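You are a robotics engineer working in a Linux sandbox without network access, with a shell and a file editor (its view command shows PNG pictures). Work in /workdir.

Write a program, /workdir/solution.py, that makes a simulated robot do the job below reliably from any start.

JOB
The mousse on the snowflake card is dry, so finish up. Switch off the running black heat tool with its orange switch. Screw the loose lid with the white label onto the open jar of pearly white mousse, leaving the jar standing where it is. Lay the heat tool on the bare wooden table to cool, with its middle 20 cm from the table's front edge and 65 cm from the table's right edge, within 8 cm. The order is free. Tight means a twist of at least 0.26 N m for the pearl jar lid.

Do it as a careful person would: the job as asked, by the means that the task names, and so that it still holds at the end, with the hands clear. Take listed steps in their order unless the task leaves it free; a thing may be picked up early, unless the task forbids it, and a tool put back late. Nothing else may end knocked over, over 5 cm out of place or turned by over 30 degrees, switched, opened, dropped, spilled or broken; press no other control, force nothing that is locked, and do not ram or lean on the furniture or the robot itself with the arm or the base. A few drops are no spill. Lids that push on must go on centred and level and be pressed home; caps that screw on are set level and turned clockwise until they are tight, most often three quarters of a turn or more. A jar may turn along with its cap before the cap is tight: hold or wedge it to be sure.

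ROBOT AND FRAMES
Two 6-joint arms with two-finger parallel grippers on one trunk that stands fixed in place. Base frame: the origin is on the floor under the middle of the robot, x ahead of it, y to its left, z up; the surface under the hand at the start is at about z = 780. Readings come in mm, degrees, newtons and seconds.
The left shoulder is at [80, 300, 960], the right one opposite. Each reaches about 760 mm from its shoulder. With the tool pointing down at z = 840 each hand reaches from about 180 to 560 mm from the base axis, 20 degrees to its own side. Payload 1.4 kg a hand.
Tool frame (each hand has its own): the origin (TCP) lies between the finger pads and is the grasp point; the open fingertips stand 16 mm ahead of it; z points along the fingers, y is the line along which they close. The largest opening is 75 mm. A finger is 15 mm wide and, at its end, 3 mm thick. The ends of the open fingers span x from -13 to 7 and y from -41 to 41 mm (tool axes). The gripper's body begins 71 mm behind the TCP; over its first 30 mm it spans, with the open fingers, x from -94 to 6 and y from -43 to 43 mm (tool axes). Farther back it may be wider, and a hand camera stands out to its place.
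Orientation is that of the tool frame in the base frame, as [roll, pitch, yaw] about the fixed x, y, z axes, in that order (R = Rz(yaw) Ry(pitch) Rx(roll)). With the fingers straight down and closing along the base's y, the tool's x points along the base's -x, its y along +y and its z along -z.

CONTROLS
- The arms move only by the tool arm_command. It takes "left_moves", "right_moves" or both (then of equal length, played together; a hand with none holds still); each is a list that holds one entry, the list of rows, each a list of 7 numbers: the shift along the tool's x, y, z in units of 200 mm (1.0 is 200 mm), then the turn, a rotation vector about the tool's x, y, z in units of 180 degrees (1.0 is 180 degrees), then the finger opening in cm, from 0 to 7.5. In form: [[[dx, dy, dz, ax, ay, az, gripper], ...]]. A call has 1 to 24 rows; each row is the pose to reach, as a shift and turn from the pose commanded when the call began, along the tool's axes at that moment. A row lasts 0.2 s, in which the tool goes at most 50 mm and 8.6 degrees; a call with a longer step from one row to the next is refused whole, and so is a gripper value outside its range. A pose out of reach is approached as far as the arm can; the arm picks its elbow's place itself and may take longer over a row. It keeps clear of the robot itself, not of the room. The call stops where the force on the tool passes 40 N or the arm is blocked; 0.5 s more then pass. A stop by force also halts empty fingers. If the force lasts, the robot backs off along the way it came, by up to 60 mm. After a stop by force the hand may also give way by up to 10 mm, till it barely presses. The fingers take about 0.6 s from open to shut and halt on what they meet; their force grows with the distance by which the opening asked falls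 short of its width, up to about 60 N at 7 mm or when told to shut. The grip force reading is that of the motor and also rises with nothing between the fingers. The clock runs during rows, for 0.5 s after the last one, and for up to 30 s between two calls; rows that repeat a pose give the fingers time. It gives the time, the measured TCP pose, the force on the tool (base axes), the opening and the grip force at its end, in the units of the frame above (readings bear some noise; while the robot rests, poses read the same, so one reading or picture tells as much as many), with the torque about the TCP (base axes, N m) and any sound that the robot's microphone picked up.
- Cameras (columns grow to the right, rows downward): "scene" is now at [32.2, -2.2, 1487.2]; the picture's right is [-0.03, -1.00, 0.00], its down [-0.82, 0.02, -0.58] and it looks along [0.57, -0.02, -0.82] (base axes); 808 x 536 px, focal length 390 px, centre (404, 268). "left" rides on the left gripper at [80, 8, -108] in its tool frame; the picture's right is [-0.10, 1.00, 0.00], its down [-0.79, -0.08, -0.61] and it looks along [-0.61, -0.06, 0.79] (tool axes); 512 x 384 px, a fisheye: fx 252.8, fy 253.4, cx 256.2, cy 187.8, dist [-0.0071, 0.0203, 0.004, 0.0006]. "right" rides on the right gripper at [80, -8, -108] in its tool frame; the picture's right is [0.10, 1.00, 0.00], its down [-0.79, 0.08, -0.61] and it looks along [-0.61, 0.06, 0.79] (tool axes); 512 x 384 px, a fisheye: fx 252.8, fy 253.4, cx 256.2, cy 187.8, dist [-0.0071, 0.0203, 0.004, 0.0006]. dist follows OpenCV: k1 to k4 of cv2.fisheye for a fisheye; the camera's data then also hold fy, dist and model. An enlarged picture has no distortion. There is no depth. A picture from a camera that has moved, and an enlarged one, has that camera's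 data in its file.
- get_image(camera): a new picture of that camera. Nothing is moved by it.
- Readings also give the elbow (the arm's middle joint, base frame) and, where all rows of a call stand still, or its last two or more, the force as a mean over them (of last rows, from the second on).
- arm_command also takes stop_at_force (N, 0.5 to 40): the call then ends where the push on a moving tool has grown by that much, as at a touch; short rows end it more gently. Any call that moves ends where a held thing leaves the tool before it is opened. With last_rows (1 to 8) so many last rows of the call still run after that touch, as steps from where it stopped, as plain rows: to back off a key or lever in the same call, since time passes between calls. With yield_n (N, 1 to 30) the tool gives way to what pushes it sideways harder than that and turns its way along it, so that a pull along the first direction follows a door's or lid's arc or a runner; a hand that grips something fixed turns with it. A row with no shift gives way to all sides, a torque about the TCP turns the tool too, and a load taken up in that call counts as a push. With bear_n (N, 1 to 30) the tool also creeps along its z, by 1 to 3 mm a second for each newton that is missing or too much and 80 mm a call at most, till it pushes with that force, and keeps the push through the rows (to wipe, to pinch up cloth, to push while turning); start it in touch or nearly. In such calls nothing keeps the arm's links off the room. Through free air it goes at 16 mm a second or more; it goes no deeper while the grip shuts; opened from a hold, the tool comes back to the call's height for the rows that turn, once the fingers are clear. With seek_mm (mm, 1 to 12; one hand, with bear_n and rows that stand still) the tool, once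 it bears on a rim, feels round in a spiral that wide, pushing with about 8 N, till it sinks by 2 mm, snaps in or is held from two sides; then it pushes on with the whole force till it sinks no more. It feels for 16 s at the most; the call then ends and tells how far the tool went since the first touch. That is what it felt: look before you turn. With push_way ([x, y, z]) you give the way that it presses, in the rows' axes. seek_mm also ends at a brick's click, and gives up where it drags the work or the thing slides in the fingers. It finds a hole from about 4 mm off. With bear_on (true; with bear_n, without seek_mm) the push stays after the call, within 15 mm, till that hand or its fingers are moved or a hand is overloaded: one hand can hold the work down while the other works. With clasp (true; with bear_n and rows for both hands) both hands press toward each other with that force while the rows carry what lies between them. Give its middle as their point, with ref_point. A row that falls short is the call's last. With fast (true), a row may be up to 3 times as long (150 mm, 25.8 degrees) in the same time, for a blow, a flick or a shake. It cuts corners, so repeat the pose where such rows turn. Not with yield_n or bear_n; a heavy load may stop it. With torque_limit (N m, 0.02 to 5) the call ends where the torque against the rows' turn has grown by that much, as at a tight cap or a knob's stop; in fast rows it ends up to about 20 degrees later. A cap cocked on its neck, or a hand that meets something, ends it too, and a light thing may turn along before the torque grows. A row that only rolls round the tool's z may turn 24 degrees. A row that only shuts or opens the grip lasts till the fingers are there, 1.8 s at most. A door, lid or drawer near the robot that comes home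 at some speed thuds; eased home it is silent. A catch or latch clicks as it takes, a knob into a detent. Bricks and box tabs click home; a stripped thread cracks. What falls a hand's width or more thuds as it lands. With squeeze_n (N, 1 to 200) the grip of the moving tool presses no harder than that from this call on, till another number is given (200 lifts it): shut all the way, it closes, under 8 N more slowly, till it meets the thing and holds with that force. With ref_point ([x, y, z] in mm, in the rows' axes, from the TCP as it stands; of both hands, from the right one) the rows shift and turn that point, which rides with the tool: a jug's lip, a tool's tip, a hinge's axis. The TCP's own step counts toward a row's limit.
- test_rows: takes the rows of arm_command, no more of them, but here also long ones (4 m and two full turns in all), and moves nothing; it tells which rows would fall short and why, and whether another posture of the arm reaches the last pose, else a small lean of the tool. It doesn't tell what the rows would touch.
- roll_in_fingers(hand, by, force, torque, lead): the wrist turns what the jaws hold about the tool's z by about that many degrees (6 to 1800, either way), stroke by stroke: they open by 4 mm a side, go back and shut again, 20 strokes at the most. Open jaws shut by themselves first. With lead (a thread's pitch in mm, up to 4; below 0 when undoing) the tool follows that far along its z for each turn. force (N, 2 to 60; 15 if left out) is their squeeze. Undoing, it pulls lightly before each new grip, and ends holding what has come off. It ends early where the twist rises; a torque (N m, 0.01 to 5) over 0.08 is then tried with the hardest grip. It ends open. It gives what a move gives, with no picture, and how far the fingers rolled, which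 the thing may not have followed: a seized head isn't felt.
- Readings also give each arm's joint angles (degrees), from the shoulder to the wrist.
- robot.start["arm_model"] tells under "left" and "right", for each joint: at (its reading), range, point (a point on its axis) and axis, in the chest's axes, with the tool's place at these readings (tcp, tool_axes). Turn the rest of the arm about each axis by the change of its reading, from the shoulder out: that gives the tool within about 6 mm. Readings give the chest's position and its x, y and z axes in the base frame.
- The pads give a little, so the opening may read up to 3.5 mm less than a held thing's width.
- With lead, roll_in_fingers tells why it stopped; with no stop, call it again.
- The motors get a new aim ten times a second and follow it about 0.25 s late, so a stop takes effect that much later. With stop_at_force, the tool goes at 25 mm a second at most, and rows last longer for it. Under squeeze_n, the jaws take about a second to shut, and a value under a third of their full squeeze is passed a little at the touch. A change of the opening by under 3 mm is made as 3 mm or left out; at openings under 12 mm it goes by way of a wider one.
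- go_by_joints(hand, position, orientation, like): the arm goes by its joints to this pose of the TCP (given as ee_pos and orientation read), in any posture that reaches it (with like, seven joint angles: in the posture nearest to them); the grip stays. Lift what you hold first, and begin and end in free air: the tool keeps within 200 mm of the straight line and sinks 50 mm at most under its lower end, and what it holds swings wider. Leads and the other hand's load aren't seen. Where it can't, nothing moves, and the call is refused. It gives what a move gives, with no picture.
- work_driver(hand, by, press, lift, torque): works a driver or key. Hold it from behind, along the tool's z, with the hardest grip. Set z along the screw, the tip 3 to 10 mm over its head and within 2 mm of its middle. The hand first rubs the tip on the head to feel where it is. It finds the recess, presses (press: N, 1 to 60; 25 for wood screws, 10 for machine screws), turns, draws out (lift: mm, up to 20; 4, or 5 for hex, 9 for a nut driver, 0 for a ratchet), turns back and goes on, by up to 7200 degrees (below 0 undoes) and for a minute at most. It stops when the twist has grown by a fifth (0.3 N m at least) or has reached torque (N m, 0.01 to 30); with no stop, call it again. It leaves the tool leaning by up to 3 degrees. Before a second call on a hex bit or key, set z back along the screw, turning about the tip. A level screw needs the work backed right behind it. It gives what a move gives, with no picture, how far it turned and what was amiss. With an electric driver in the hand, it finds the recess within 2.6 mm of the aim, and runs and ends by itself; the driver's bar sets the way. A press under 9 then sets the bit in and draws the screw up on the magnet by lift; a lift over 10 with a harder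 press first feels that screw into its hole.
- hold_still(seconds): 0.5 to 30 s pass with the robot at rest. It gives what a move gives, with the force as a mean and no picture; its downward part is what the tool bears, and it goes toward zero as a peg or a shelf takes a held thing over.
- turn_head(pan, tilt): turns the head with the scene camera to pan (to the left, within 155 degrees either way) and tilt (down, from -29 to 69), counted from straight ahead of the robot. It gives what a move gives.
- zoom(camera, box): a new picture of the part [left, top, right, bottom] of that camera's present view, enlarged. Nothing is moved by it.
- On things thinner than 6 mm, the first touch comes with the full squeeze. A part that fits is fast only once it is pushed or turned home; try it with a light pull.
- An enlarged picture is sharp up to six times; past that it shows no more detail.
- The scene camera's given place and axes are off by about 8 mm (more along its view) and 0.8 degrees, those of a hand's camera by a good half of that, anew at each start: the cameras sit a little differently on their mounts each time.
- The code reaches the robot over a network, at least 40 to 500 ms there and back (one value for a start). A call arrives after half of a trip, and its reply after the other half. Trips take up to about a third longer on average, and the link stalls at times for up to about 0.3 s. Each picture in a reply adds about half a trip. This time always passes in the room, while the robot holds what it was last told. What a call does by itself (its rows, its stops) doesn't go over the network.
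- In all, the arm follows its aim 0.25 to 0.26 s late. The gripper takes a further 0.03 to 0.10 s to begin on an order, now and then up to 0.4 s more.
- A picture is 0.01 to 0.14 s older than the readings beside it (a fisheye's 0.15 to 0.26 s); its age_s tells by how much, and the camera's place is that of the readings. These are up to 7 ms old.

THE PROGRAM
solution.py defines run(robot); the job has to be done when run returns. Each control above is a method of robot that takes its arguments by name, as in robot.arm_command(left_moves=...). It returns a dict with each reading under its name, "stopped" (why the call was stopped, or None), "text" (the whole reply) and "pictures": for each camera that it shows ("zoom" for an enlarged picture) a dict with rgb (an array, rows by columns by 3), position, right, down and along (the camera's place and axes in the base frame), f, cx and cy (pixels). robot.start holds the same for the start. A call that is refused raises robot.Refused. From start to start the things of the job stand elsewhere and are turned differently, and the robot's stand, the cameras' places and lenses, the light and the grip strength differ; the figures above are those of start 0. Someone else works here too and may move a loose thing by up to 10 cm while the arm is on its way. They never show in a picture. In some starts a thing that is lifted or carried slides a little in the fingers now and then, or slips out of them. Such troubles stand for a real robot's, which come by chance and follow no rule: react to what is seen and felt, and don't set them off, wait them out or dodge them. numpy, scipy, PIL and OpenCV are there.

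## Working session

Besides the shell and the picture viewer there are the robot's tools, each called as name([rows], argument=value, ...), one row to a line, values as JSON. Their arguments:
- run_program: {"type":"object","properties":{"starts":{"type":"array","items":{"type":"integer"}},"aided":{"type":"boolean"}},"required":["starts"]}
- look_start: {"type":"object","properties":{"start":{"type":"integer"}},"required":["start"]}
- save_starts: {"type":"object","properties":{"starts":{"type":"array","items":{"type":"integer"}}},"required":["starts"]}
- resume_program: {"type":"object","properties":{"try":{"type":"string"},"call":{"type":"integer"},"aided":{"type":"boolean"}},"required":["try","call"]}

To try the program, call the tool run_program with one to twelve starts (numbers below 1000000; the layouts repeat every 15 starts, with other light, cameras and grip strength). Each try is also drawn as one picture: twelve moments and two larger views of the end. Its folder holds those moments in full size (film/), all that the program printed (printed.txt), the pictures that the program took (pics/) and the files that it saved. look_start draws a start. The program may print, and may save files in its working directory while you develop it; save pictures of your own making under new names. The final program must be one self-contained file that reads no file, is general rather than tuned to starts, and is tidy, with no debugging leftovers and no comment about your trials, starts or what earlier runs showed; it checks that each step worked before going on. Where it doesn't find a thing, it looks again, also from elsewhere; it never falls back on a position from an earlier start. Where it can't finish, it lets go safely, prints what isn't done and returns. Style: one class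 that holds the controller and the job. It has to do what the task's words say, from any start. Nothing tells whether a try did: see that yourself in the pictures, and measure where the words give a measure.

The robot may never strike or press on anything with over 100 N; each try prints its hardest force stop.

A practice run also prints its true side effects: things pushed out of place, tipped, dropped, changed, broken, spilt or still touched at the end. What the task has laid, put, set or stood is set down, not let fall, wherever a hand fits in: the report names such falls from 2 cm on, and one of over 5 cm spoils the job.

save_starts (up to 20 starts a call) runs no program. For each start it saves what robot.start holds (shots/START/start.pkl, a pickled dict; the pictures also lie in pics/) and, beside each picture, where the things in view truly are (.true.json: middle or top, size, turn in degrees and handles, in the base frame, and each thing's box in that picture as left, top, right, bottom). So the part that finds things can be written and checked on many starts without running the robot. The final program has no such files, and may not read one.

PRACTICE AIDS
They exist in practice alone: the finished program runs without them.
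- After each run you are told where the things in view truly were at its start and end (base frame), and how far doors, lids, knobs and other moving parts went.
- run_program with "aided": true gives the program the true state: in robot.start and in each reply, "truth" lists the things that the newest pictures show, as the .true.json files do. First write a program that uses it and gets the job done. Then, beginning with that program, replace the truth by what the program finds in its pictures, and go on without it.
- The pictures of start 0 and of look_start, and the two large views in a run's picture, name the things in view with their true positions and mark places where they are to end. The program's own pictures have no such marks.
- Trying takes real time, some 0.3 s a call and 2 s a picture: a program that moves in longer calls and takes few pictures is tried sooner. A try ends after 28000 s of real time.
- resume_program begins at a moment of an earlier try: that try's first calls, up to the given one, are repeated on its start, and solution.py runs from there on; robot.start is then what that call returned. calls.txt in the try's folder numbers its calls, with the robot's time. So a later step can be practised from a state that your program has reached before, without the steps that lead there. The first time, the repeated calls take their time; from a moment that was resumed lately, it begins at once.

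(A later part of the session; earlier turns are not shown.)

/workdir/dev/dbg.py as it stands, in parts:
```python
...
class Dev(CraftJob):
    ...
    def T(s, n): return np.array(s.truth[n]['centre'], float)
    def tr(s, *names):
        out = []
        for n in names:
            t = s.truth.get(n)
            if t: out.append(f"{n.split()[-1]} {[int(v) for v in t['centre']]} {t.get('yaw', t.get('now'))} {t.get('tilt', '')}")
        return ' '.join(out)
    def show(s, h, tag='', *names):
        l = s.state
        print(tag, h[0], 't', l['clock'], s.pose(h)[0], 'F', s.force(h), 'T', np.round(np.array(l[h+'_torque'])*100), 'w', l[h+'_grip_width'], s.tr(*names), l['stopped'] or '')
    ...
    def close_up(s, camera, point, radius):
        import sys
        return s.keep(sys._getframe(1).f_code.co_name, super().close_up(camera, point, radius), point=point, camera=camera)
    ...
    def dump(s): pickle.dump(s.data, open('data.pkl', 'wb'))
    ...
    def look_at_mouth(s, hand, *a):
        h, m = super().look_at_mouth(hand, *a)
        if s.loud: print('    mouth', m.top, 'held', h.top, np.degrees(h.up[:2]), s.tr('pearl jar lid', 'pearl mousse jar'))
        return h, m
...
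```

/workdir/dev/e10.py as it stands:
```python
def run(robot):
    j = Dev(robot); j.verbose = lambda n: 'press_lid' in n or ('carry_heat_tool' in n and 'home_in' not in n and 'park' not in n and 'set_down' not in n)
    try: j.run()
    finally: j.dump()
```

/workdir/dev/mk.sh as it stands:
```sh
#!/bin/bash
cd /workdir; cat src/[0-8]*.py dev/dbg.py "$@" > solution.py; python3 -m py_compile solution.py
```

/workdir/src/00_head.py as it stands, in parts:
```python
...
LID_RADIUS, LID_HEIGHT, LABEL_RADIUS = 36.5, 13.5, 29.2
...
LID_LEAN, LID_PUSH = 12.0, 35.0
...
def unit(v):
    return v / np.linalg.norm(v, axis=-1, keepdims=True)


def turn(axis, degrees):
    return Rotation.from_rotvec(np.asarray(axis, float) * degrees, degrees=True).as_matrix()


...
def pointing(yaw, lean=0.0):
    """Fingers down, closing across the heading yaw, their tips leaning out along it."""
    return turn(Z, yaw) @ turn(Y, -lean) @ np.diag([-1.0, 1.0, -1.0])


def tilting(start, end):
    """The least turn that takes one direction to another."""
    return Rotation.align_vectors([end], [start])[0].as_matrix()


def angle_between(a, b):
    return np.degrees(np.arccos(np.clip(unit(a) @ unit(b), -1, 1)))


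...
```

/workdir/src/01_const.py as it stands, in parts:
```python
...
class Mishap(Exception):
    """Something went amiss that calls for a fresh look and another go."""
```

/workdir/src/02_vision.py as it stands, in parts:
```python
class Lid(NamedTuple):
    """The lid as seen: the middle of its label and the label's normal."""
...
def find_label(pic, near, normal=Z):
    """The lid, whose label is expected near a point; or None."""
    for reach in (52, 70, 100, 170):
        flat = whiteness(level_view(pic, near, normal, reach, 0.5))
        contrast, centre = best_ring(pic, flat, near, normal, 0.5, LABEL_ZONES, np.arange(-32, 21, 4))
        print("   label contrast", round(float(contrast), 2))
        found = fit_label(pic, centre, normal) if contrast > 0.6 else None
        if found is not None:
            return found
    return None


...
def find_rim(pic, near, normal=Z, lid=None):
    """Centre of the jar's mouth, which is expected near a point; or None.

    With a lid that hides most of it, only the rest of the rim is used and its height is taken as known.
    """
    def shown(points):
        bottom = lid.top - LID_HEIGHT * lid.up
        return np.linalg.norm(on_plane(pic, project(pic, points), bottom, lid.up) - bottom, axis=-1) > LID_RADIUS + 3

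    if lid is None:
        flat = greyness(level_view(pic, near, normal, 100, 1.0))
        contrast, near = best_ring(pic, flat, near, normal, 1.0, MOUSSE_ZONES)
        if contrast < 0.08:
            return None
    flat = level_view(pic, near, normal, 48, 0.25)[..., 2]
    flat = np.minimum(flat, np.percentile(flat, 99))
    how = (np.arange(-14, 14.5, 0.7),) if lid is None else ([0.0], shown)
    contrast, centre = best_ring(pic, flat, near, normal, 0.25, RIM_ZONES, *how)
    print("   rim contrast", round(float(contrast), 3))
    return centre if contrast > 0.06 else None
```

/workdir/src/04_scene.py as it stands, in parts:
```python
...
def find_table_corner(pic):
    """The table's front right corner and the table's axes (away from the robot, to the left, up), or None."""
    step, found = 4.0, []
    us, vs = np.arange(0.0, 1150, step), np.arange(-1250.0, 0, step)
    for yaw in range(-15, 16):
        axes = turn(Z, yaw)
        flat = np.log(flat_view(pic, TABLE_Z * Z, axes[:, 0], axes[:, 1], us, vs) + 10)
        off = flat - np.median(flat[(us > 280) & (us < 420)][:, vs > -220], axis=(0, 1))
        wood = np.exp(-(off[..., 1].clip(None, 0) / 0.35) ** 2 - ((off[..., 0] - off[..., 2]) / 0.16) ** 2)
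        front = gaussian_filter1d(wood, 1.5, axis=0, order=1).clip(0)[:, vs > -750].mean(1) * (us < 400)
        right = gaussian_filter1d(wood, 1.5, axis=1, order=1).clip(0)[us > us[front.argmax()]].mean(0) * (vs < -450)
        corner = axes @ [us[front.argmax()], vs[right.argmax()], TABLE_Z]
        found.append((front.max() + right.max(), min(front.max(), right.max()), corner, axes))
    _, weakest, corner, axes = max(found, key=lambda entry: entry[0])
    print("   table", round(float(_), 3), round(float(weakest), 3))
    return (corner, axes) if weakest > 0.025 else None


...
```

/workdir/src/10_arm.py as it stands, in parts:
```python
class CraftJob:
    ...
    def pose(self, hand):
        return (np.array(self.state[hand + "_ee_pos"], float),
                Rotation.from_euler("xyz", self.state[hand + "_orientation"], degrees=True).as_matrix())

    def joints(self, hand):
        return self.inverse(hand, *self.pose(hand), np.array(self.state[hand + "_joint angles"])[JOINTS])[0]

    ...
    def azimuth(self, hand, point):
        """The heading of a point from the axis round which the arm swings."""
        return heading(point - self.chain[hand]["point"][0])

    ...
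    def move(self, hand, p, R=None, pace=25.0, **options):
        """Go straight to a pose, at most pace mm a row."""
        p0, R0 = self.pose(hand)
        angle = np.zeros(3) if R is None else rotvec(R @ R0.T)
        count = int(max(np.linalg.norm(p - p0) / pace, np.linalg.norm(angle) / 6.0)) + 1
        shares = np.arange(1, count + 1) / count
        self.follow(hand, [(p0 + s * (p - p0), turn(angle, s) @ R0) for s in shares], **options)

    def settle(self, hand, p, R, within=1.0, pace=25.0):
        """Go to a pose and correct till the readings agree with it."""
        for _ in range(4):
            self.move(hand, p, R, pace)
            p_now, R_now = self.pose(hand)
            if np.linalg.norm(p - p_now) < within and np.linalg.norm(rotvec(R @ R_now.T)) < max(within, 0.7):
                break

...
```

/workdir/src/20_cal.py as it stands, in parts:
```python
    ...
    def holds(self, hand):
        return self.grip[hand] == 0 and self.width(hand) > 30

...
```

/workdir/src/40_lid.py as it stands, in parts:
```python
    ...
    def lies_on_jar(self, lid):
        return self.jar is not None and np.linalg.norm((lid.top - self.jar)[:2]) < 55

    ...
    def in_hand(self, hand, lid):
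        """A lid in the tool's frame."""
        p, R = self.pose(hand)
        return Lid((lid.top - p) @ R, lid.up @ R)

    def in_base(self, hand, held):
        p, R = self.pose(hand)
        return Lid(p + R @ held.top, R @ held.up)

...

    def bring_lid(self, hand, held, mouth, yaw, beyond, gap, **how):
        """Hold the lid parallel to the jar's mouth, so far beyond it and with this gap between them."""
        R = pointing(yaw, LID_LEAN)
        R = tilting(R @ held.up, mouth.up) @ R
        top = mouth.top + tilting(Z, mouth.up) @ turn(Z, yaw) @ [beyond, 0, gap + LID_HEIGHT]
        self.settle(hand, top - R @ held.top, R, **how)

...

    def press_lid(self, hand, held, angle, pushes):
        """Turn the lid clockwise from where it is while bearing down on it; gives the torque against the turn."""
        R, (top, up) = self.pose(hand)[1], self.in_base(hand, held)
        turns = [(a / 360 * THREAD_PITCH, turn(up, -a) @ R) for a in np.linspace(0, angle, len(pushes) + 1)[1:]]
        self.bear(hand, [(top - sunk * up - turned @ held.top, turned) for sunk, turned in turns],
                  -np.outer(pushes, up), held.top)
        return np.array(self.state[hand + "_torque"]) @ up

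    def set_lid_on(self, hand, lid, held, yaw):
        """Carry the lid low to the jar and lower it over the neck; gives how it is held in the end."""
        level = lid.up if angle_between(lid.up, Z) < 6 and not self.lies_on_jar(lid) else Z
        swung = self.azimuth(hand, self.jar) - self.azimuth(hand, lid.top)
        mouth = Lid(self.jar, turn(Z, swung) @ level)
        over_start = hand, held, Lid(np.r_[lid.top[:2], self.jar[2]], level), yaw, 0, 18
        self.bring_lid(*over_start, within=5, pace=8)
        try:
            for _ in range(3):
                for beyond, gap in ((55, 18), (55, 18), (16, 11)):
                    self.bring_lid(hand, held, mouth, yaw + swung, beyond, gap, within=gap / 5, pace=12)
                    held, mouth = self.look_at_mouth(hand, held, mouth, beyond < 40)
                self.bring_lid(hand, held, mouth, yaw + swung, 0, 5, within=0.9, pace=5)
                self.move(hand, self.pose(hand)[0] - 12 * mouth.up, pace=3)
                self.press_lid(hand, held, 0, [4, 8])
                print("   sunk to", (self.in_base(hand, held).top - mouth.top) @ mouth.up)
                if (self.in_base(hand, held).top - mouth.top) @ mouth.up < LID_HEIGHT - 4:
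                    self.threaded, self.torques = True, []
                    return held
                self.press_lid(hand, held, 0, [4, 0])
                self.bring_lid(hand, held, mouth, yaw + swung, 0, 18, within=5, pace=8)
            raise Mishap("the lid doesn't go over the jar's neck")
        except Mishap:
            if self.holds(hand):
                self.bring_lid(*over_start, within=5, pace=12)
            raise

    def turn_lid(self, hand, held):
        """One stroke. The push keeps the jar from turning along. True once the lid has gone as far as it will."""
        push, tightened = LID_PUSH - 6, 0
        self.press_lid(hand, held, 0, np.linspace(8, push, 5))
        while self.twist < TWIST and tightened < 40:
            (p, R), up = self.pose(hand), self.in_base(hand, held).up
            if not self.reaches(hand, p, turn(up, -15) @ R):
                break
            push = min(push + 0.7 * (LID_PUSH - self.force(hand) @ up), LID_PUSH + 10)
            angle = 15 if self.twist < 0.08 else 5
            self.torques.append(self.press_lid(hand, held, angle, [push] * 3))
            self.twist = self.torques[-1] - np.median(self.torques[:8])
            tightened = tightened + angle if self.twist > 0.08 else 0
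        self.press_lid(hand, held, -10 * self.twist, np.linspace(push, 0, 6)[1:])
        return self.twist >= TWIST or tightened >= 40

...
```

View /workdir/pics/a.png

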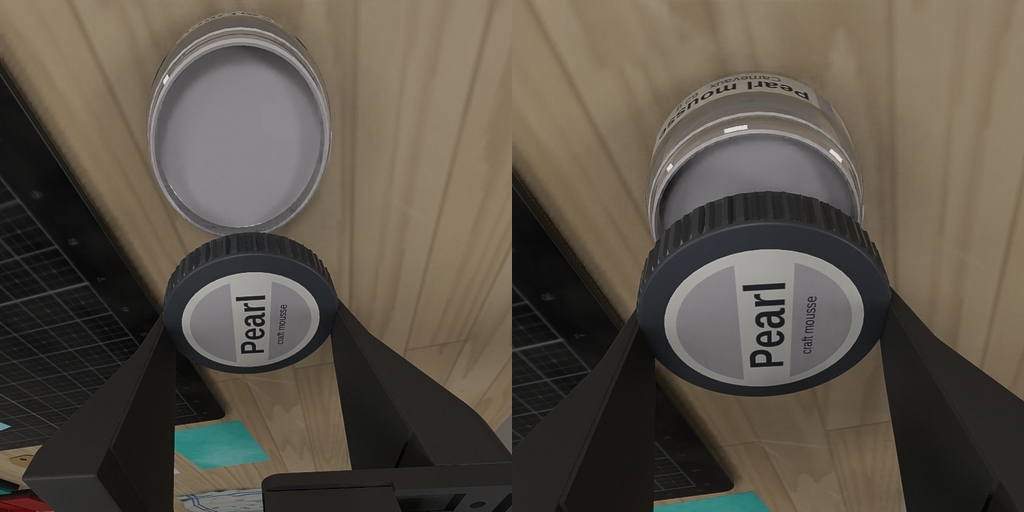

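```bash
cd /workdir && python3 - <<'E'
def sub(f,a,b,n=1):
    s=open(f).read(); assert s.count(a)>=1,(f,a); open(f,'w').write(s.replace(a,b))
s=open('src/40_lid.py').read()
a=s.index('    def bring_lid'); b=s.index('    def press_lid'); c=s.index('    def set_lid_on'); d=s.index('    def turn_lid')
s=s[:a]+'''    def look_at_mouth(self, hand, held, level, offset):
        """Find the held lid and the jar's mouth in one picture.

        Gives how the lid is held, and its underside's offset from the mouth, which is expected as given.
        """
        lid, frame = self.in_base(hand, held), tilting(Z, level)
        rim = lid.top - frame @ (offset + LID_HEIGHT * Z)
        pic = self.close_up(hand, (lid.top + rim) / 2, 48 + np.linalg.norm(lid.top - rim) / 2)
        lid = find_label(pic, *lid)
        if lid is not None:
            rim = find_rim(pic, rim, level, lid if np.linalg.norm(offset[:2]) < 25 else None)
        if lid is None or rim is None:
            raise Mishap("the hand's camera doesn't show the lid over the jar")
        return self.in_hand(hand, lid), (lid.top - rim) @ frame - LID_HEIGHT * Z

    def centre_lid(self, hand, held, level, yaw, seat):
        """Look and correct till the lid hangs level over the jar's mouth; the joints' play shows only in pictures.

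        seat is the hand's place that has the lid on the rim. Gives how the lid is held and the seat, both anew.
        """
        for wanted, within in ((turn(Z, yaw) @ [55.0, 0.0, 18.0], 10.0), (27.0 * Z, 0.9)):
            for _ in range(6):
                R = pointing(yaw, LID_LEAN)
                self.move(hand, seat + wanted, tilting(R @ held.up, level) @ R, pace=12)
                p = self.pose(hand)[0]
                held, offset = self.look_at_mouth(hand, held, level, p - seat)
                seat = p - offset
                tilt = angle_between(self.in_base(hand, held).up, level)
                if np.linalg.norm((offset - wanted) * [1, 1, 0.1]) < within and tilt < 1.5 * within:
                    break
        return held, seat

'''+s[b:c]+'''    def set_lid_on(self, hand, lid, held, yaw):
        """Carry the lid low to the jar and lower it over the neck; gives how it is held in the end."""
        start, R = self.pose(hand)
        swung = self.azimuth(hand, self.jar) - self.azimuth(hand, lid.top)
        level = turn(Z, swung) @ lid.up if angle_between(lid.up, Z) < 7 and not self.lies_on_jar(lid) else Z
        seat = self.jar + LID_HEIGHT * Z - turn(Z, swung) @ R @ held.top
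        over_start = np.r_[start[:2], seat[2] + 18], R
        self.settle(hand, *over_start, within=5, pace=8)
        try:
            for _ in range(4):
                held, seat = self.centre_lid(hand, held, level, yaw + swung, seat)
                p, R = self.pose(hand)
                self.settle(hand, np.r_[p[:2], seat[2] + 5], R, within=1.2, pace=5)
                self.move(hand, np.r_[p[:2], seat[2] - 7], R, pace=3)
                self.press_lid(hand, held, 0, [4, 8])
                print("   sunk to", self.pose(hand)[0] - seat)
                if self.pose(hand)[0][2] < seat[2] - 4.5:
                    self.threaded, self.torques, self.twist = True, [], 0.0
                    return held
                self.press_lid(hand, held, 0, [4, 0])
                self.move(hand, seat + 18 * Z, pace=8)
            raise Mishap("the lid doesn't go over the jar's neck")
        except Mishap:
            if self.holds(hand):
                self.move(hand, np.r_[self.pose(hand)[0][:2], over_start[0][2]], pace=8)
                self.move(hand, *over_start, pace=12)
            raise

'''+s[d:]
open('src/40_lid.py','w').write(s)
sub('dev/dbg.py',"""print('    mouth', m.top, 'held', h.top, np.degrees(h.up[:2]), s.tr('pearl jar lid', 'pearl mousse jar'))""","""print('    offset', m, 'true', s.T('pearl jar lid') - s.T('pearl mousse jar') - [0, 0, 21.75] if s.truth else '', 'held', h.top, np.degrees(h.up[:2]))""")
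sub('src/02_vision.py','''        print("   label contrast", round(float(contrast), 2))
''','')
sub('src/02_vision.py','''    print("   rim contrast", round(float(contrast), 3))
    return centre if contrast > 0.06 else None''','''    return centre if contrast > 0.09 else None''')
sub('src/04_scene.py','''    print("   table", round(float(_), 3), round(float(weakest), 3))
''','')
open('dev/e10.py','w').write('''def run(robot):
    j = Dev(robot); j.verbose = lambda n: 'press_lid' in n or 'level_rocker' in n or ('carry_heat_tool' in n and 'home_in' not in n and 'park' not in n and 'set_down' not in n)
    import contextlib, io
    out = io.StringIO()
    try:
        with contextlib.redirect_stdout(out): j.run()
    finally:
        j.dump(); open('log.txt', 'w').write(out.getvalue())
        print('\\n'.join(l for l in out.getvalue().splitlines() if l.startswith(('Trouble', 'While', 'Not', 'The', '   sunk'))), round(j.twist, 2))
''')
E
dev/mk.sh dev/e10.py
```

```text
(no output)
```

run_program(starts=[0,1,2,6], aided=true)

```text
start 0: the program ran to its end; ended at 464 s after 369 calls; force stops 7, the hardest at 265 N; side effects: pearl jar was pushed out of place; picture: runs/017_start0/film.png
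truly, at the start (base frame, mm): heat tool switch middle [567.0, -103.0, 841.0], turned to 14.0 degrees (shut 0.0, open 14.0); pearl mousse jar middle [322.0, 6.0, 795.0], turned 79.0 degrees; heat tool middle [591.0, -78.0, 813.0], turned 45.0 degrees; craft table middle [652.0, 0.0, 390.0], turned -90.0 degrees; pearl jar lid middle [390.0, 160.0, 787.0], turned -90.0 degrees; craft spatula middle [350.0, 404.0, 786.0], turned -90.0 degrees; plain teal card middle [545.0, 385.0, 780.0], its own corners [[486.0, 451.0, 780.0], [496.0, 311.0, 780.0], [604.0, 319.0, 780.0], [594.0, 459.0, 780.0]], 100% lying open; heat tool cord middle [605.0, -409.0, 788.0]; right tape strip middle [633.0, -132.0, 789.0], turned -90.0 degrees; wire stand middle [632.0, -102.0, 813.0], turned to 0.0 degrees (shut 0.0, open 65.0); white card middle [680.0, 390.0, 780.0], its own corners [[632.0, 464.0, 780.0], [620.0, 325.0, 780.0], [728.0, 316.0, 780.0], [740.0, 455.0, 780.0]], 100% lying open; snowflake stencil middle [627.0, -57.0, 787.0], turned -84.0 degrees; left tape strip middle [593.0, 4.0, 789.0], turned -90.0 degrees; heat tool plug middle [630.0, -575.0, 828.0], turned -90.0 degrees; teal snowflake card middle [662.0, 46.0, 787.0], its own corners [[575.0, 62.0, 787.0], [668.0, -43.0, 788.0], [748.0, 29.0, 787.0], [656.0, 134.0, 787.0]], 100% lying open; far tape strip middle [713.0, -35.0, 789.0], turned -90.0 degrees
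truly, at the end (base frame, mm): heat tool switch middle [380.0, -247.0, 834.0], turned to -0.1 degrees (shut 0.0, open 14.0); pearl mousse jar middle [217.0, 85.0, 795.0], turned 103.0 degrees; heat tool middle [386.0, -212.0, 806.0], turned 77.0 degrees; craft table middle [652.0, 0.0, 390.0], turned -90.0 degrees; craft spatula middle [350.0, 404.0, 786.0], turned -90.0 degrees; wire stand middle [433.0, -211.0, 804.0], turned to -0.0 degrees (shut 0.0, open 65.0); plain teal card middle [545.0, 385.0, 780.0], its own corners [[486.0, 451.0, 780.0], [496.0, 311.0, 780.0], [604.0, 319.0, 780.0], [594.0, 459.0, 780.0]], 100% lying open; pearl jar lid middle [217.0, 85.0, 809.0], turned -167.0 degrees; heat tool cord middle [581.0, -449.0, 788.0]; heat tool plug middle [630.0, -575.0, 828.0], turned -90.0 degrees; white card middle [680.0, 390.0, 780.0], its own corners [[632.0, 464.0, 780.0], [620.0, 325.0, 780.0], [728.0, 316.0, 780.0], [740.0, 455.0, 780.0]], 100% lying open
truly, parts that move: heat tool switch turns from 0 (shut) to 14 (open) degrees: 14 at the start, -1.7 to 14 on the way, -0.1 at the end; wire stand turns from 0 (shut) to 65 (open) degrees: 0 at the start, 0 to 0 on the way, -0 at the end
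   sunk to [ 0.1  0.3 -6.9]
Trouble: row 1 steps farther than a row can; nothing moved
Trouble: row 1 steps farther than a row can; nothing moved
Trouble: row 1 steps farther than a row can; nothing moved
Trouble: row 1 steps farther than a row can; nothing moved
Trouble: row 1 steps farther than a row can; nothing moved
Trouble: row 1 steps farther than a row can; nothing moved
Trouble: row 1 steps farther than a row can; nothing moved
Trouble: row 1 steps farther than a row can; nothing moved
Trouble: row 1 steps farther than a row can; nothing moved
Trouble: row 1 steps farther than a row can; nothing moved
Trouble: row 1 steps farther than a row can; nothing moved
Trouble: row 1 steps farther than a row can; nothing moved
Not done: screwing the lid on tight -0.13

start 1: the program ran to its end; ended at 251 s after 160 calls; force stops 0; side effects: none; picture: runs/017_start1/film.png
truly, at the start (base frame, mm): heat tool switch middle [567.0, -103.0, 841.0], turned to 14.0 degrees (shut 0.0, open 14.0); pearl mousse jar middle [340.0, -40.0, 795.0], turned 12.0 degrees; heat tool middle [591.0, -78.0, 813.0], turned 45.0 degrees; craft table middle [652.0, 0.0, 390.0], turned -90.0 degrees; pearl jar lid middle [390.0, 160.0, 787.0], turned -90.0 degrees; craft spatula middle [350.0, 404.0, 786.0], turned -90.0 degrees; plain teal card middle [545.0, 385.0, 780.0], its own corners [[486.0, 451.0, 780.0], [496.0, 311.0, 780.0], [604.0, 319.0, 780.0], [594.0, 459.0, 780.0]], 100% lying open; heat tool cord middle [605.0, -409.0, 788.0]; right tape strip middle [633.0, -132.0, 789.0], turned -90.0 degrees; white card middle [680.0, 390.0, 780.0], its own corners [[632.0, 464.0, 780.0], [620.0, 325.0, 780.0], [728.0, 316.0, 780.0], [740.0, 455.0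, 780.0]], 100% lying open; wire stand middle [632.0, -102.0, 813.0], turned to 0.0 degrees (shut 0.0, open 65.0); snowflake stencil middle [627.0, -57.0, 787.0], turned -84.0 degrees; left tape strip middle [593.0, 4.0, 789.0], turned -90.0 degrees; heat tool plug middle [630.0, -575.0, 828.0], turned -90.0 degrees; teal snowflake card middle [662.0, 46.0, 787.0], its own corners [[575.0, 62.0, 787.0], [668.0, -43.0, 788.0], [748.0, 29.0, 787.0], [656.0, 134.0, 787.0]], 100% lying open; far tape strip middle [713.0, -35.0, 789.0], turned -90.0 degrees
truly, at the end (base frame, mm): heat tool switch middle [388.0, -255.0, 834.0], turned to -0.1 degrees (shut 0.0, open 14.0); pearl mousse jar middle [332.0, -47.0, 795.0], turned 8.0 degrees; heat tool middle [399.0, -221.0, 806.0], turned 71.0 degrees; craft table middle [652.0, 0.0, 390.0], turned -90.0 degrees; craft spatula middle [350.0, 404.0, 786.0], turned -90.0 degrees; wire stand middle [446.0, -225.0, 804.0], turned to 0.0 degrees (shut 0.0, open 65.0); plain teal card middle [545.0, 385.0, 780.0], its own corners [[486.0, 451.0, 780.0], [496.0, 311.0, 780.0], [604.0, 319.0, 780.0], [594.0, 459.0, 780.0]], 100% lying open; heat tool cord middle [575.0, -451.0, 788.0]; pearl jar lid middle [332.0, -47.0, 806.0], turned -18.0 degrees; heat tool plug middle [630.0, -575.0, 828.0], turned -90.0 degrees; white card middle [680.0, 390.0, 780.0], its own corners [[632.0, 464.0, 780.0], [620.0, 325.0, 780.0], [728.0, 316.0, 780.0], [740.0, 455.0, 780.0]], 100% lying open
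truly, parts that move: heat tool switch turns from 0 (shut) to 14 (open) degrees: 14 at the start, -2.5 to 14 on the way, -0.1 at the end; wire stand turns from 0 (shut) to 65 (open) degrees: 0 at the start, 0 to 0 on the way, 0 at the end
   sunk to [-1.7  1.3 -8. ]
The job is done. 0.29

start 2: the program ran to its end; ended at 267 s after 201 calls; force stops 0; side effects: none; picture: runs/017_start2/film.png
truly, at the start (base frame, mm): heat tool switch middle [617.0, -153.0, 841.0], turned to 14.0 degrees (shut 0.0, open 14.0); pearl mousse jar middle [420.0, -60.0, 795.0], turned 141.0 degrees; heat tool middle [641.0, -128.0, 813.0], turned 45.0 degrees; craft table middle [702.0, -50.0, 390.0], turned -90.0 degrees; craft spatula middle [400.0, 354.0, 786.0], turned -90.0 degrees; pearl jar lid middle [440.0, 110.0, 787.0], turned -90.0 degrees; plain teal card middle [595.0, 335.0, 780.0], its own corners [[536.0, 401.0, 780.0], [546.0, 261.0, 780.0], [654.0, 269.0, 780.0], [644.0, 409.0, 780.0]], 100% lying open; heat tool cord middle [655.0, -459.0, 788.0]; right tape strip middle [683.0, -182.0, 789.0], turned -90.0 degrees; wire stand middle [682.0, -152.0, 813.0], turned to 0.0 degrees (shut 0.0, open 65.0); white card middle [730.0, 340.0, 780.0], its own corners [[682.0, 414.0, 780.0], [670.0, 275.0, 780.0], [778.0, 266.0, 780.0], [790.0, 405.0, 780.0]], 100% lying open; snowflake stencil middle [677.0, -107.0, 787.0], turned -84.0 degrees; left tape strip middle [643.0, -46.0, 789.0], turned -90.0 degrees; glass craft mat middle [733.0, -59.0, 783.0], turned -90.0 degrees; heat tool plug middle [680.0, -625.0, 828.0], turned -90.0 degrees; far tape strip middle [763.0, -85.0, 789.0], turned -90.0 degrees
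truly, at the end (base frame, mm): heat tool switch middle [438.0, -285.0, 834.0], turned to -0.1 degrees (shut 0.0, open 14.0); pearl mousse jar middle [422.0, -59.0, 795.0], turned 141.0 degrees; heat tool middle [448.0, -251.0, 806.0], turned 72.0 degrees; craft table middle [702.0, -50.0, 390.0], turned -90.0 degrees; craft spatula middle [400.0, 354.0, 786.0], turned -90.0 degrees; wire stand middle [495.0, -254.0, 804.0], turned to 0.0 degrees (shut 0.0, open 65.0); plain teal card middle [595.0, 335.0, 780.0], its own corners [[536.0, 401.0, 780.0], [546.0, 261.0, 780.0], [654.0, 269.0, 780.0], [644.0, 409.0, 780.0]], 100% lying open; heat tool cord middle [617.0, -494.0, 788.0]; pearl jar lid middle [422.0, -59.0, 806.0], turned -6.0 degrees
truly, parts that move: heat tool switch turns from 0 (shut) to 14 (open) degrees: 14 at the start, -2.7 to 14 on the way, -0.1 at the end; wire stand turns from 0 (shut) to 65 (open) degrees: 0 at the start, 0 to 0 on the way, 0 at the end
   sunk to [-1.5  0.1 -0.2]
   sunk to [ 0.2 -1.4 -0.3]
   sunk to [-1.3 -1.1 -0.2]
   sunk to [-3.2  1.  -8.7]
The job is done. 0.36

start 6: the program ran to its end; ended at 283 s after 165 calls; force stops 0; side effects: none; picture: runs/017_start6/film.png
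truly, at the start (base frame, mm): heat tool switch middle [567.0, -103.0, 841.0], turned to 14.0 degrees (shut 0.0, open 14.0); pearl mousse jar middle [439.0, 72.0, 795.0], turned 179.0 degrees; heat tool middle [591.0, -78.0, 813.0], turned 45.0 degrees; craft table middle [652.0, 0.0, 390.0], turned -90.0 degrees; pearl jar lid middle [390.0, 160.0, 787.0], turned -90.0 degrees; craft spatula middle [350.0, 404.0, 786.0], turned -90.0 degrees; plain teal card middle [545.0, 385.0, 780.0], its own corners [[486.0, 451.0, 780.0], [496.0, 311.0, 780.0], [604.0, 319.0, 780.0], [594.0, 459.0, 780.0]], 100% lying open; heat tool cord middle [605.0, -409.0, 788.0]; right tape strip middle [633.0, -132.0, 789.0], turned -90.0 degrees; wire stand middle [632.0, -102.0, 813.0], turned to 0.0 degrees (shut 0.0, open 65.0); white card middle [680.0, 390.0, 780.0], its own corners [[632.0, 464.0, 780.0], [620.0, 325.0, 780.0], [728.0, 316.0, 780.0], [740.0, 455.0, 780.0]], 100% lying open; snowflake stencil middle [627.0, -57.0, 787.0], turned -84.0 degrees; heat tool plug middle [630.0, -575.0, 828.0], turned -90.0 degrees; left tape strip middle [593.0, 4.0, 789.0], turned -90.0 degrees; teal snowflake card middle [662.0, 46.0, 787.0], its own corners [[575.0, 62.0, 787.0], [668.0, -43.0, 788.0], [748.0, 29.0, 787.0], [656.0, 134.0, 787.0]], 100% lying open; far tape strip middle [713.0, -35.0, 789.0], turned -90.0 degrees
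truly, at the end (base frame, mm): heat tool switch middle [392.0, -238.0, 834.0], turned to 0.0 degrees (shut 0.0, open 14.0); pearl mousse jar middle [450.0, 80.0, 795.0], turned 152.0 degrees; heat tool middle [398.0, -203.0, 806.0], turned 77.0 degrees; craft table middle [652.0, 0.0, 390.0], turned -90.0 degrees; craft spatula middle [350.0, 404.0, 786.0], turned -90.0 degrees; wire stand middle [445.0, -202.0, 804.0], turned to 0.0 degrees (shut 0.0, open 65.0); plain teal card middle [545.0, 385.0, 780.0], its own corners [[486.0, 451.0, 780.0], [496.0, 311.0, 780.0], [604.0, 319.0, 780.0], [594.0, 459.0, 780.0]], 100% lying open; heat tool cord middle [578.0, -448.0, 788.0]; pearl jar lid middle [450.0, 80.0, 806.0], turned -24.0 degrees; heat tool plug middle [630.0, -575.0, 828.0], turned -90.0 degrees; white card middle [680.0, 390.0, 780.0], its own corners [[632.0, 464.0, 780.0], [620.0, 325.0, 780.0], [728.0, 316.0, 780.0], [740.0, 455.0, 780.0]], 100% lying open
truly, parts that move: heat tool switch turns from 0 (shut) to 14 (open) degrees: 14 at the start, -2.8 to 14 on the way, 0 at the end; wire stand turns from 0 (shut) to 65 (open) degrees: 0 at the start, 0 to 0.1 on the way, 0 at the end
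   sunk to [-0.  -0.5 -7.3]
The job is done. 0.35
```

```bash
cd /workdir; f(){ sed 's/  */ /g; s/^[a-z_/]*\/\([a-z_]*\)\/bear /\1 /' $1 | cut -c1-200; }; f runs/017_start0/log.txt | awk '/offset/{p=1} p' | head -32
```

```text
 offset [42.9 56.6 18. ] true [41. 57. 18.2] held [ 0.1 -0.2 6.6] [-11.6 -0.4]
 offset [25.1 49.8 18.5] true [23. 50. 18.2] held [0.2 0.1 6.7] [-11.7 -0.5]
 offset [-0.8 0.4 28.3] true [-1. 0. 27.2] held [ 0. -0. 7.] [-11.7 -0.5]
press_lid l t 122.3 [316.4 -0.9 824.2] F [ 0.2 -1.4 6.8] T [29. -6. -2.] w 71.8 lid [321, 5, 810] -114.0 2 jar [321, 5, 796] 80.0 1 
 sunk to [ 0.1 0.3 -6.9]
press_lid l t 124.6 [312.9 0.6 819.1] F [ 0.3 -1.2 25.4] T [57. 52. -2.] w 71.8 lid [320, 4, 809] -114.0 0 jar [320, 4, 795] 79.0 0 
press_lid l t 126.4 [310.5 1.1 814.6] F [ 1.1 -1.3 32.9] T [ 7. -12. 12.] w 71.8 lid [320, 4, 809] -128.0 0 jar [320, 4, 795] 79.0 0 
press_lid l t 128.2 [310.1 1.2 814.1] F [-0.9 2.1 35.8] T [-53. -53. 17.] w 71.8 lid [320, 4, 809] -142.0 0 jar [320, 4, 795] 79.0 0 
press_lid l t 129.5 [310.3 1.2 814.1] F [-1.1 1.3 35. ] T [-88. -76. 13.] w 71.8 lid [321, 4, 809] -148.0 0 jar [321, 4, 795] 79.0 0 
press_lid l t 130.7 [310.2 1.4 813.8] F [-1.5 2.5 34.2] T [-72. -67. 10.] w 71.8 lid [321, 4, 809] -148.0 0 jar [320, 4, 795] 79.0 0 
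press_lid l t 132.6 [310.6 1.5 813.7] F [-0.1 0.2 35.9] T [ -8. -26. 13.] w 71.8 lid [321, 4, 809] -147.0 0 jar [320, 4, 795] 79.0 0 
press_lid l t 132.6 [310.6 1.5 813.7] F [-0.1 0.2 35.9] T [ -8. -26. 13.] w 71.8 lid [321, 4, 809] -147.0 0 jar [320, 4, 795] 79.0 0 
Trouble: row 1 steps farther than a row can; nothing moved
grip l t 136.9 [307.3 5.2 800.6] F [-0.8 2.3 26. ] T [-16. -18. 0.] w 74.9 lid [315, 14, 809] -148.0 0 jar [315, 14, 795] 79.0 0 stopped in row 2 (left hand): the force on the tool passed its limit at
 lid [306.9 10.9 817. ] [0.8 1.7] rel [57.6 17.3 53.2]
 lid [307.5 9.8 817.8] [0.8 1.9] rel [27.8 -1.7 29.7]
 lid [307.9 10.2 817. ] [0.8 1.9] rel [20.7 -0.2 2.9]
grip l t 156.9 [306.1 7.3 822.9] F [-2.1 2.8 0.4] T [-7. -9. 3.] w 71.6 lid [312, 16, 809] -149.0 0 jar [312, 16, 795] 78.0 0 
 lid [308. 10.6 816.7] [1.1 1.8] rel [-2.7 0. 6.7]
press_lid l t 159.4 [302.6 8.9 817.4] F [-0.7 2.1 25.8] T [ 2. -13. -4.] w 71.6 lid [312, 16, 809] -149.0 0 jar [312, 16, 795] 78.0 0 
press_lid l t 161.3 [300.8 10.4 813.8] F [ 2.1 -0.4 33.1] T [20. -4. 14.] w 71.6 lid [312, 16, 809] -163.0 0 jar [312, 16, 795] 78.0 0 
press_lid l t 162.6 [300.6 10.8 813.5] F [ 0.8 0.5 35.4] T [-74. -90. 13.] w 71.6 lid [312, 16, 809] -169.0 0 jar [312, 16, 795] 78.0 0 
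press_lid l t 163.8 [300.3 11.1 813.4] F [-0.2 0.7 35.4] T [-61. -84. 13.] w 71.6 lid [312, 16, 809] -171.0 0 jar [312, 16, 795] 78.0 0 
press_lid l t 163.8 [300.3 11.1 813.4] F [-0.2 0.7 35.4] T [-61. -84. 13.] w 71.6 lid [312, 16, 809] -171.0 0 jar [312, 16, 795] 78.0 0 
Trouble: row 1 steps farther than a row can; nothing moved
grip l t 168.0 [297.2 16.6 800.6] F [ 0.3 1.3 28.1] T [-15. -7. 4.] w 75.1 lid [304, 26, 809] -167.0 0 jar [304, 26, 795] 81.0 0 stopped in row 2 (left hand): the force on the tool passed its limit at
 lid [295.7 22.3 816.7] [0.8 1.7] rel [57.3 17.2 54.4]
 lid [295.8 21. 816.4] [0.9 1.9] rel [28.5 0.4 32.4]
 lid [297.9 23.4 816.7] [0.8 1.8] rel [18.3 -0.2 1. ]
grip l t 191.9 [296.7 20.3 823.1] F [ 1.5 -0.7 -0. ] T [-5. 9. -4.] w 71.6 lid [302, 27, 809] -167.0 0 jar [302, 27, 795] 81.0 0 
 lid [297. 20.7 816.4] [0.8 1.8] rel [ 0.7 -0. 6.7]
press_lid l t 194.4 [293.8 22.4 818.7] F [ 0.9 -0.3 25.9] T [10. 0. 7.] w 71.6 lid [302, 27, 809] -167.0 0 jar [302, 27, 795] 81.0 0 
```

View /workdir/runs/017_start0/film.png

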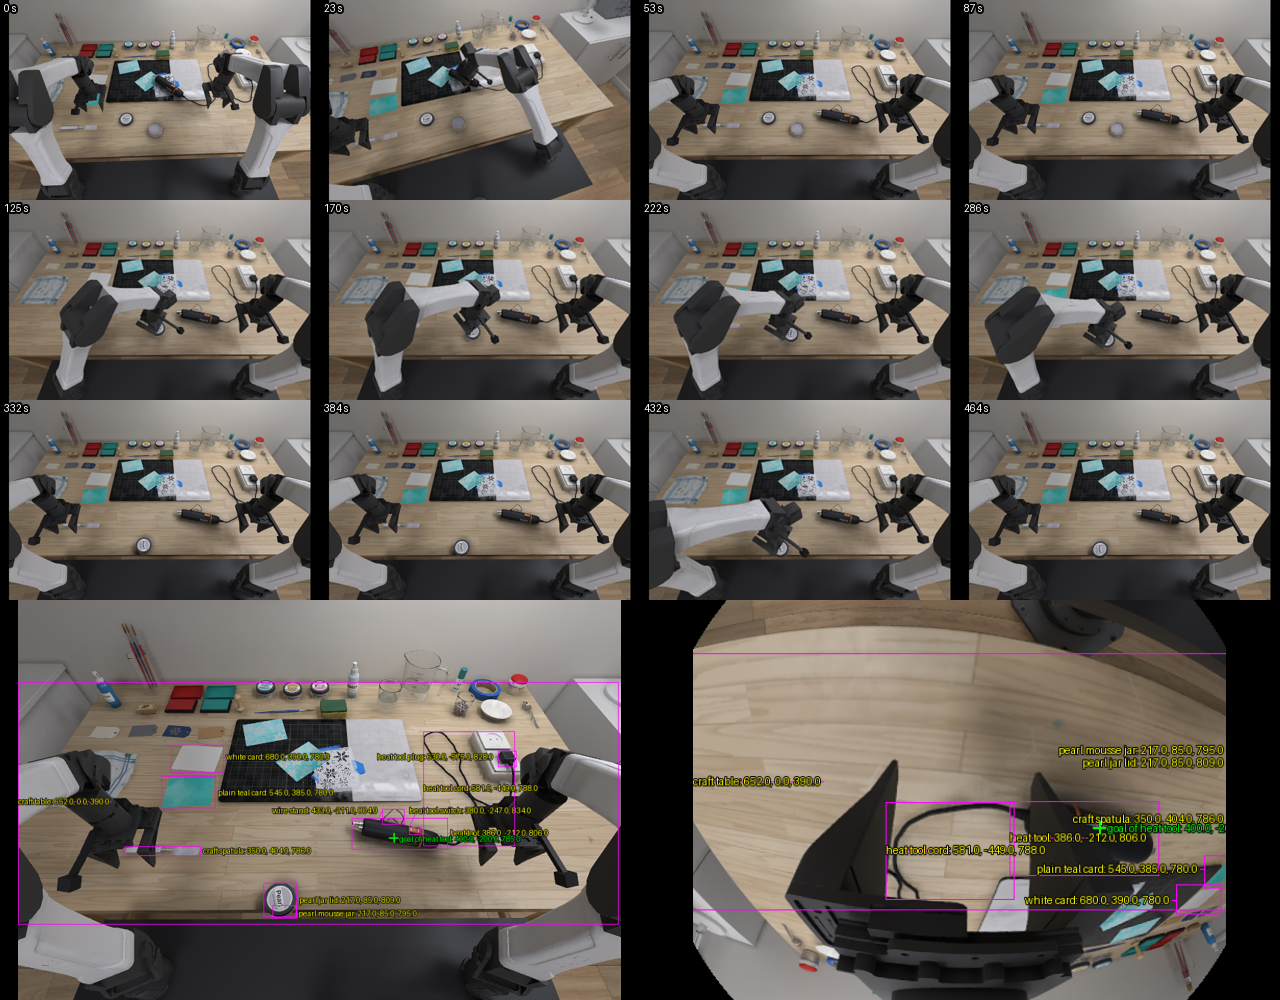

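```bash
cd /workdir && awk '$2>118 && $2<140' runs/017_start0/calls.txt; cat > dev/e11.py <<'E'
def run(robot):
    j = Dev(robot); h='left'
    held = Lid(np.array([0,0,7.0]), unit(np.array([-.204,-.009,-1])))
    j.grip[h]=0
    try:
        j.press_lid(h, held, 0, [4,8]); j.press_lid(h, held, 0, np.linspace(8,29,5))
        for k in range(5):
            j.press_lid(h, held, 15, [36]*3); j.show(h, k, 'pearl jar lid'); print(j.aim[h], j.joints(h), j.state['left_joint angles'])
            print('   ', j.state['text'][:330].replace('\n',' | '))
    except Exception as e: print(e)
    print(j.chain[h]['range'].T)
    print(j.state['text'])
E
dev/mk.sh dev/e11.py
```

```text
91 118.8 s arm_command
92 120.7 s arm_command
93 122.3 s arm_command
94 124.6 s arm_command
95 126.4 s arm_command
96 128.2 s arm_command
97 129.5 s arm_command
98 130.7 s arm_command
99 132.6 s arm_command
100 133.7 s arm_command
101 135.0 s arm_command
102 136.0 s arm_command
103 136.9 s arm_command
104 139.0 s arm_command
```

resume_program(try="017_start0", call=92, aided=true)

```text
start 0: the program crashed; ended at 121 s after 0 calls; force stops 0; side effects: pearl jar/cap is still touched; picture: runs/018_start0/film.png
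truly, at the start (base frame, mm): heat tool switch middle [567.0, -103.0, 841.0], turned to 14.0 degrees (shut 0.0, open 14.0); pearl mousse jar middle [322.0, 6.0, 795.0], turned 79.0 degrees; heat tool middle [591.0, -78.0, 813.0], turned 45.0 degrees; craft table middle [652.0, 0.0, 390.0], turned -90.0 degrees; pearl jar lid middle [390.0, 160.0, 787.0], turned -90.0 degrees; craft spatula middle [350.0, 404.0, 786.0], turned -90.0 degrees; plain teal card middle [545.0, 385.0, 780.0], its own corners [[486.0, 451.0, 780.0], [496.0, 311.0, 780.0], [604.0, 319.0, 780.0], [594.0, 459.0, 780.0]], 100% lying open; heat tool cord middle [605.0, -409.0, 788.0]; right tape strip middle [633.0, -132.0, 789.0], turned -90.0 degrees; wire stand middle [632.0, -102.0, 813.0], turned to 0.0 degrees (shut 0.0, open 65.0); white card middle [680.0, 390.0, 780.0], its own corners [[632.0, 464.0, 780.0], [620.0, 325.0, 780.0], [728.0, 316.0, 780.0], [740.0, 455.0, 780.0]], 100% lying open; snowflake stencil middle [627.0, -57.0, 787.0], turned -84.0 degrees; left tape strip middle [593.0, 4.0, 789.0], turned -90.0 degrees; heat tool plug middle [630.0, -575.0, 828.0], turned -90.0 degrees; teal snowflake card middle [662.0, 46.0, 787.0], its own corners [[575.0, 62.0, 787.0], [668.0, -43.0, 788.0], [748.0, 29.0, 787.0], [656.0, 134.0, 787.0]], 100% lying open; far tape strip middle [713.0, -35.0, 789.0], turned -90.0 degrees
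truly, at the end (base frame, mm): heat tool switch middle [380.0, -247.0, 834.0], turned to -0.1 degrees (shut 0.0, open 14.0); pearl mousse jar middle [321.0, 5.0, 796.0], turned 80.0 degrees; heat tool middle [386.0, -212.0, 806.0], turned 77.0 degrees; craft table middle [652.0, 0.0, 390.0], turned -90.0 degrees; pearl jar lid middle [321.0, 5.0, 810.0], turned -114.0 degrees; wire stand middle [433.0, -211.0, 804.0], turned to -0.0 degrees (shut 0.0, open 65.0); left tape strip middle [593.0, 4.0, 789.0], turned -90.0 degrees; snowflake stencil middle [627.0, -57.0, 787.0], turned -84.0 degrees; heat tool cord middle [581.0, -449.0, 788.0]; right tape strip middle [633.0, -132.0, 789.0], turned -90.0 degrees; teal snowflake card middle [662.0, 46.0, 787.0], its own corners [[575.0, 62.0, 787.0], [668.0, -42.0, 788.0], [748.0, 29.0, 787.0], [656.0, 134.0, 787.0]], 100% lying open; glass craft mat middle [683.0, -9.0, 783.0], turned -90.0 degrees; far tape strip middle [713.0, -35.0, 789.0], turned -90.0 degrees; heat tool plug middle [630.0, -575.0, 828.0], turned -90.0 degrees; craft spatula middle [350.0, 404.0, 786.0], turned -90.0 degrees; plain teal card middle [545.0, 385.0, 780.0], its own corners [[486.0, 451.0, 780.0], [496.0, 311.0, 780.0], [604.0, 319.0, 780.0], [594.0, 459.0, 780.0]], 100% lying open
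truly, parts that move: heat tool switch turns from 0 (shut) to 14 (open) degrees: 14 at the start, -1.7 to 14 on the way, -0.1 at the end; wire stand turns from 0 (shut) to 65 (open) degrees: 0 at the start, 0 to 0 on the way, -0 at the end
Traceback (most recent call last):
  File "solution.py", line 1070, in run
    j = Dev(robot); h='left'
  File "solution.py", line 1021, in __init__
    s.truth = {}; s.data = []; super().__init__(robot); s.note(robot.start); s.verbose = False; s.loud = True
                               ~~~~~~~~~~~~~~~~^^^^^^^
  File "solution.py", line 423, in __init__
    self.mounts = {hand: self.read_mount(hand) for hand in self.chain}
                         ~~~~~~~~~~~~~~~^^^^^^
  File "solution.py", line 438, in read_mount
    (p, R), pic = self.pose(hand), self.views[hand]
                                   ~~~~~~~~~~^^^^^^
KeyError: 'left'
```

```bash
cd /workdir && python3 - <<'E'
s=open('dev/dbg.py').read()
s=s.replace("""        s.truth = {}; s.data = []; super()""","""        pics = robot.start.setdefault('pictures', {})
        for c in ('scene', 'left', 'right'):
            if c not in pics: pics[c] = robot.get_image(camera=c)['pictures'][c]
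        s.truth = {}; s.data = []; super()""")
open('dev/dbg.py','w').write(s)
E
dev/mk.sh dev/e11.py
```

```text
(no output)
```

resume_program(try="017_start0", call=92, aided=true)

```text
start 0: the program ran to its end; ended at 133 s after 10 calls; force stops 0; side effects: pearl jar/cap is still touched; picture: runs/019_start0/film.png
truly, at the start (base frame, mm): heat tool switch middle [567.0, -103.0, 841.0], turned to 14.0 degrees (shut 0.0, open 14.0); pearl mousse jar middle [322.0, 6.0, 795.0], turned 79.0 degrees; heat tool middle [591.0, -78.0, 813.0], turned 45.0 degrees; craft table middle [652.0, 0.0, 390.0], turned -90.0 degrees; pearl jar lid middle [390.0, 160.0, 787.0], turned -90.0 degrees; craft spatula middle [350.0, 404.0, 786.0], turned -90.0 degrees; plain teal card middle [545.0, 385.0, 780.0], its own corners [[486.0, 451.0, 780.0], [496.0, 311.0, 780.0], [604.0, 319.0, 780.0], [594.0, 459.0, 780.0]], 100% lying open; heat tool cord middle [605.0, -409.0, 788.0]; right tape strip middle [633.0, -132.0, 789.0], turned -90.0 degrees; wire stand middle [632.0, -102.0, 813.0], turned to 0.0 degrees (shut 0.0, open 65.0); white card middle [680.0, 390.0, 780.0], its own corners [[632.0, 464.0, 780.0], [620.0, 325.0, 780.0], [728.0, 316.0, 780.0], [740.0, 455.0, 780.0]], 100% lying open; snowflake stencil middle [627.0, -57.0, 787.0], turned -84.0 degrees; left tape strip middle [593.0, 4.0, 789.0], turned -90.0 degrees; heat tool plug middle [630.0, -575.0, 828.0], turned -90.0 degrees; teal snowflake card middle [662.0, 46.0, 787.0], its own corners [[575.0, 62.0, 787.0], [668.0, -43.0, 788.0], [748.0, 29.0, 787.0], [656.0, 134.0, 787.0]], 100% lying open; far tape strip middle [713.0, -35.0, 789.0], turned -90.0 degrees
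truly, at the end (base frame, mm): heat tool switch middle [380.0, -247.0, 834.0], turned to -0.1 degrees (shut 0.0, open 14.0); pearl mousse jar middle [320.0, 4.0, 795.0], turned 79.0 degrees; heat tool middle [386.0, -212.0, 806.0], turned 77.0 degrees; craft table middle [652.0, 0.0, 390.0], turned -90.0 degrees; pearl jar lid middle [320.0, 4.0, 809.0], turned -150.0 degrees; wire stand middle [433.0, -211.0, 804.0], turned to -0.0 degrees (shut 0.0, open 65.0); left tape strip middle [593.0, 4.0, 789.0], turned -90.0 degrees; snowflake stencil middle [627.0, -57.0, 787.0], turned -84.0 degrees; heat tool cord middle [581.0, -449.0, 788.0]; right tape strip middle [633.0, -132.0, 789.0], turned -90.0 degrees; teal snowflake card middle [662.0, 46.0, 787.0], its own corners [[575.0, 62.0, 787.0], [668.0, -42.0, 788.0], [748.0, 29.0, 787.0], [656.0, 134.0, 787.0]], 100% lying open; glass craft mat middle [683.0, -9.0, 783.0], turned -90.0 degrees; far tape strip middle [713.0, -35.0, 789.0], turned -90.0 degrees; heat tool plug middle [630.0, -575.0, 828.0], turned -90.0 degrees; plain teal card middle [545.0, 385.0, 780.0], its own corners [[486.0, 451.0, 780.0], [496.0, 311.0, 780.0], [604.0, 319.0, 780.0], [594.0, 459.0, 780.0]], 100% lying open
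truly, parts that move: heat tool switch turns from 0 (shut) to 14 (open) degrees: 14 at the start, -0.1 to 14 on the way, -0.1 at the end; wire stand turns from 0 (shut) to 65 (open) degrees: 0 at the start, 0 to 0 on the way, -0 at the end
00.   74. ] [48.1, 34.2, 0.0, 97.8, 45.4, 100.0, 74.0]
    clock: 129.8 | left_ee_pos: [310.7, 1.6, 814.0] | left_orientation: [179.8, 10.3, -153.9] | left_wrist_force: [-0.8, 1.2, 38.0] | left_torque: [-0.76, -0.67, 0.13] | left_grip_width: 71.8 | left_finger_force: 59.6 | left_joint angles: [48.1, 34.2, 0.0, 97.8, 45.4, 100.0, 74.0] | left_elbow: [172.2, 175.0, 1177.9] | left hand out of reach, approac
3 l t 131.1 [310.9   1.9 813.9] F [-0.1  0.5 37.7] T [-45. -55.  12.] w 71.8 lid [320, 4, 809] -149.0 0 
[ 48.3  43.5 104.3  43.5 100.3  58.8] [48.  34.1 97.9 45.2 99.9 73.4] [48.1, 34.2, 0.0, 97.8, 45.3, 100.0, 73.4]
    clock: 131.1 | left_ee_pos: [310.9, 1.9, 813.9] | left_orientation: [179.8, 10.3, -154.4] | left_wrist_force: [-0.1, 0.5, 37.7] | left_torque: [-0.45, -0.55, 0.12] | left_grip_width: 71.8 | left_finger_force: 59.9 | left_joint angles: [48.1, 34.2, 0.0, 97.8, 45.3, 100.0, 73.4] | left_elbow: [172.2, 175.0, 1177.9] | left hand out of reach, approac
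4 l t 132.9 [311.2   2.1 813.9] F [ 0.9 -1.  37.8] T [-16. -26.  12.] w 71.8 lid [320, 4, 809] -150.0 0 
[ 48.3  43.5 104.3  43.4 100.2  58.3] [ 48.   34.1  98.   45.1 100.   72.8] [48.1, 34.1, 0.0, 97.9, 45.1, 100.0, 72.9]
    clock: 132.9 | left_ee_pos: [311.2, 2.1, 813.9] | left_orientation: [179.8, 10.4, -155.0] | left_wrist_force: [0.1, -1.3, 37.4] | left_mean force: [0.9, -0.97, 37.77] | left_torque: [-0.16, -0.26, 0.12] | left_grip_width: 71.8 | left_finger_force: 59.7 | left_joint angles: [48.1, 34.1, 0.0, 97.9, 45.1, 100.0, 72.9] | left_elbow: [172.2, 175.0, 11
[[-148.  -88.    2.  -88.    2. -118.]
 [ 173.  118.  175.   88.  178.  118.]]
clock: 132.9
left_ee_pos: [311.2, 2.1, 813.9]
left_orientation: [179.8, 10.4, -155.0]
left_wrist_force: [0.1, -1.3, 37.4]
left_mean force: [0.9, -0.97, 37.77]
left_torque: [-0.16, -0.26, 0.12]
left_grip_width: 71.8
left_finger_force: 59.7
left_joint angles: [48.1, 34.1, 0.0, 97.9, 45.1, 100.0, 72.9]
left_elbow: [172.2, 175.0, 1177.9]
right_ee_pos: [270.1, -400.2, 899.8]
right_orientation: [179.7, 0.1, 179.9]
right_wrist_force: [1.9, -0.7, -0.2]
right_mean force: [1.52, -0.13, -0.09]
right_torque: [0.01, 0.01, -0.02]
right_grip_width: 75.1
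right_finger_force: 0.0
right_joint angles: [-21.7, 3.3, 0.0, 119.8, 56.9, 89.7, -21.6]
right_elbow: [93.0, -313.2, 1224.1]
left joints allow a turn about the tool's z of: [0.0, -40.0]
chest position: [-0.3, -0.1, 960.1]
chest axes: [[1.0, 0.0, 0.0004], [0.0, 1.0, 0.0], [-0.0004, 0.0, 1.0]]
head pan, tilt: [0.1, 55.0]
```

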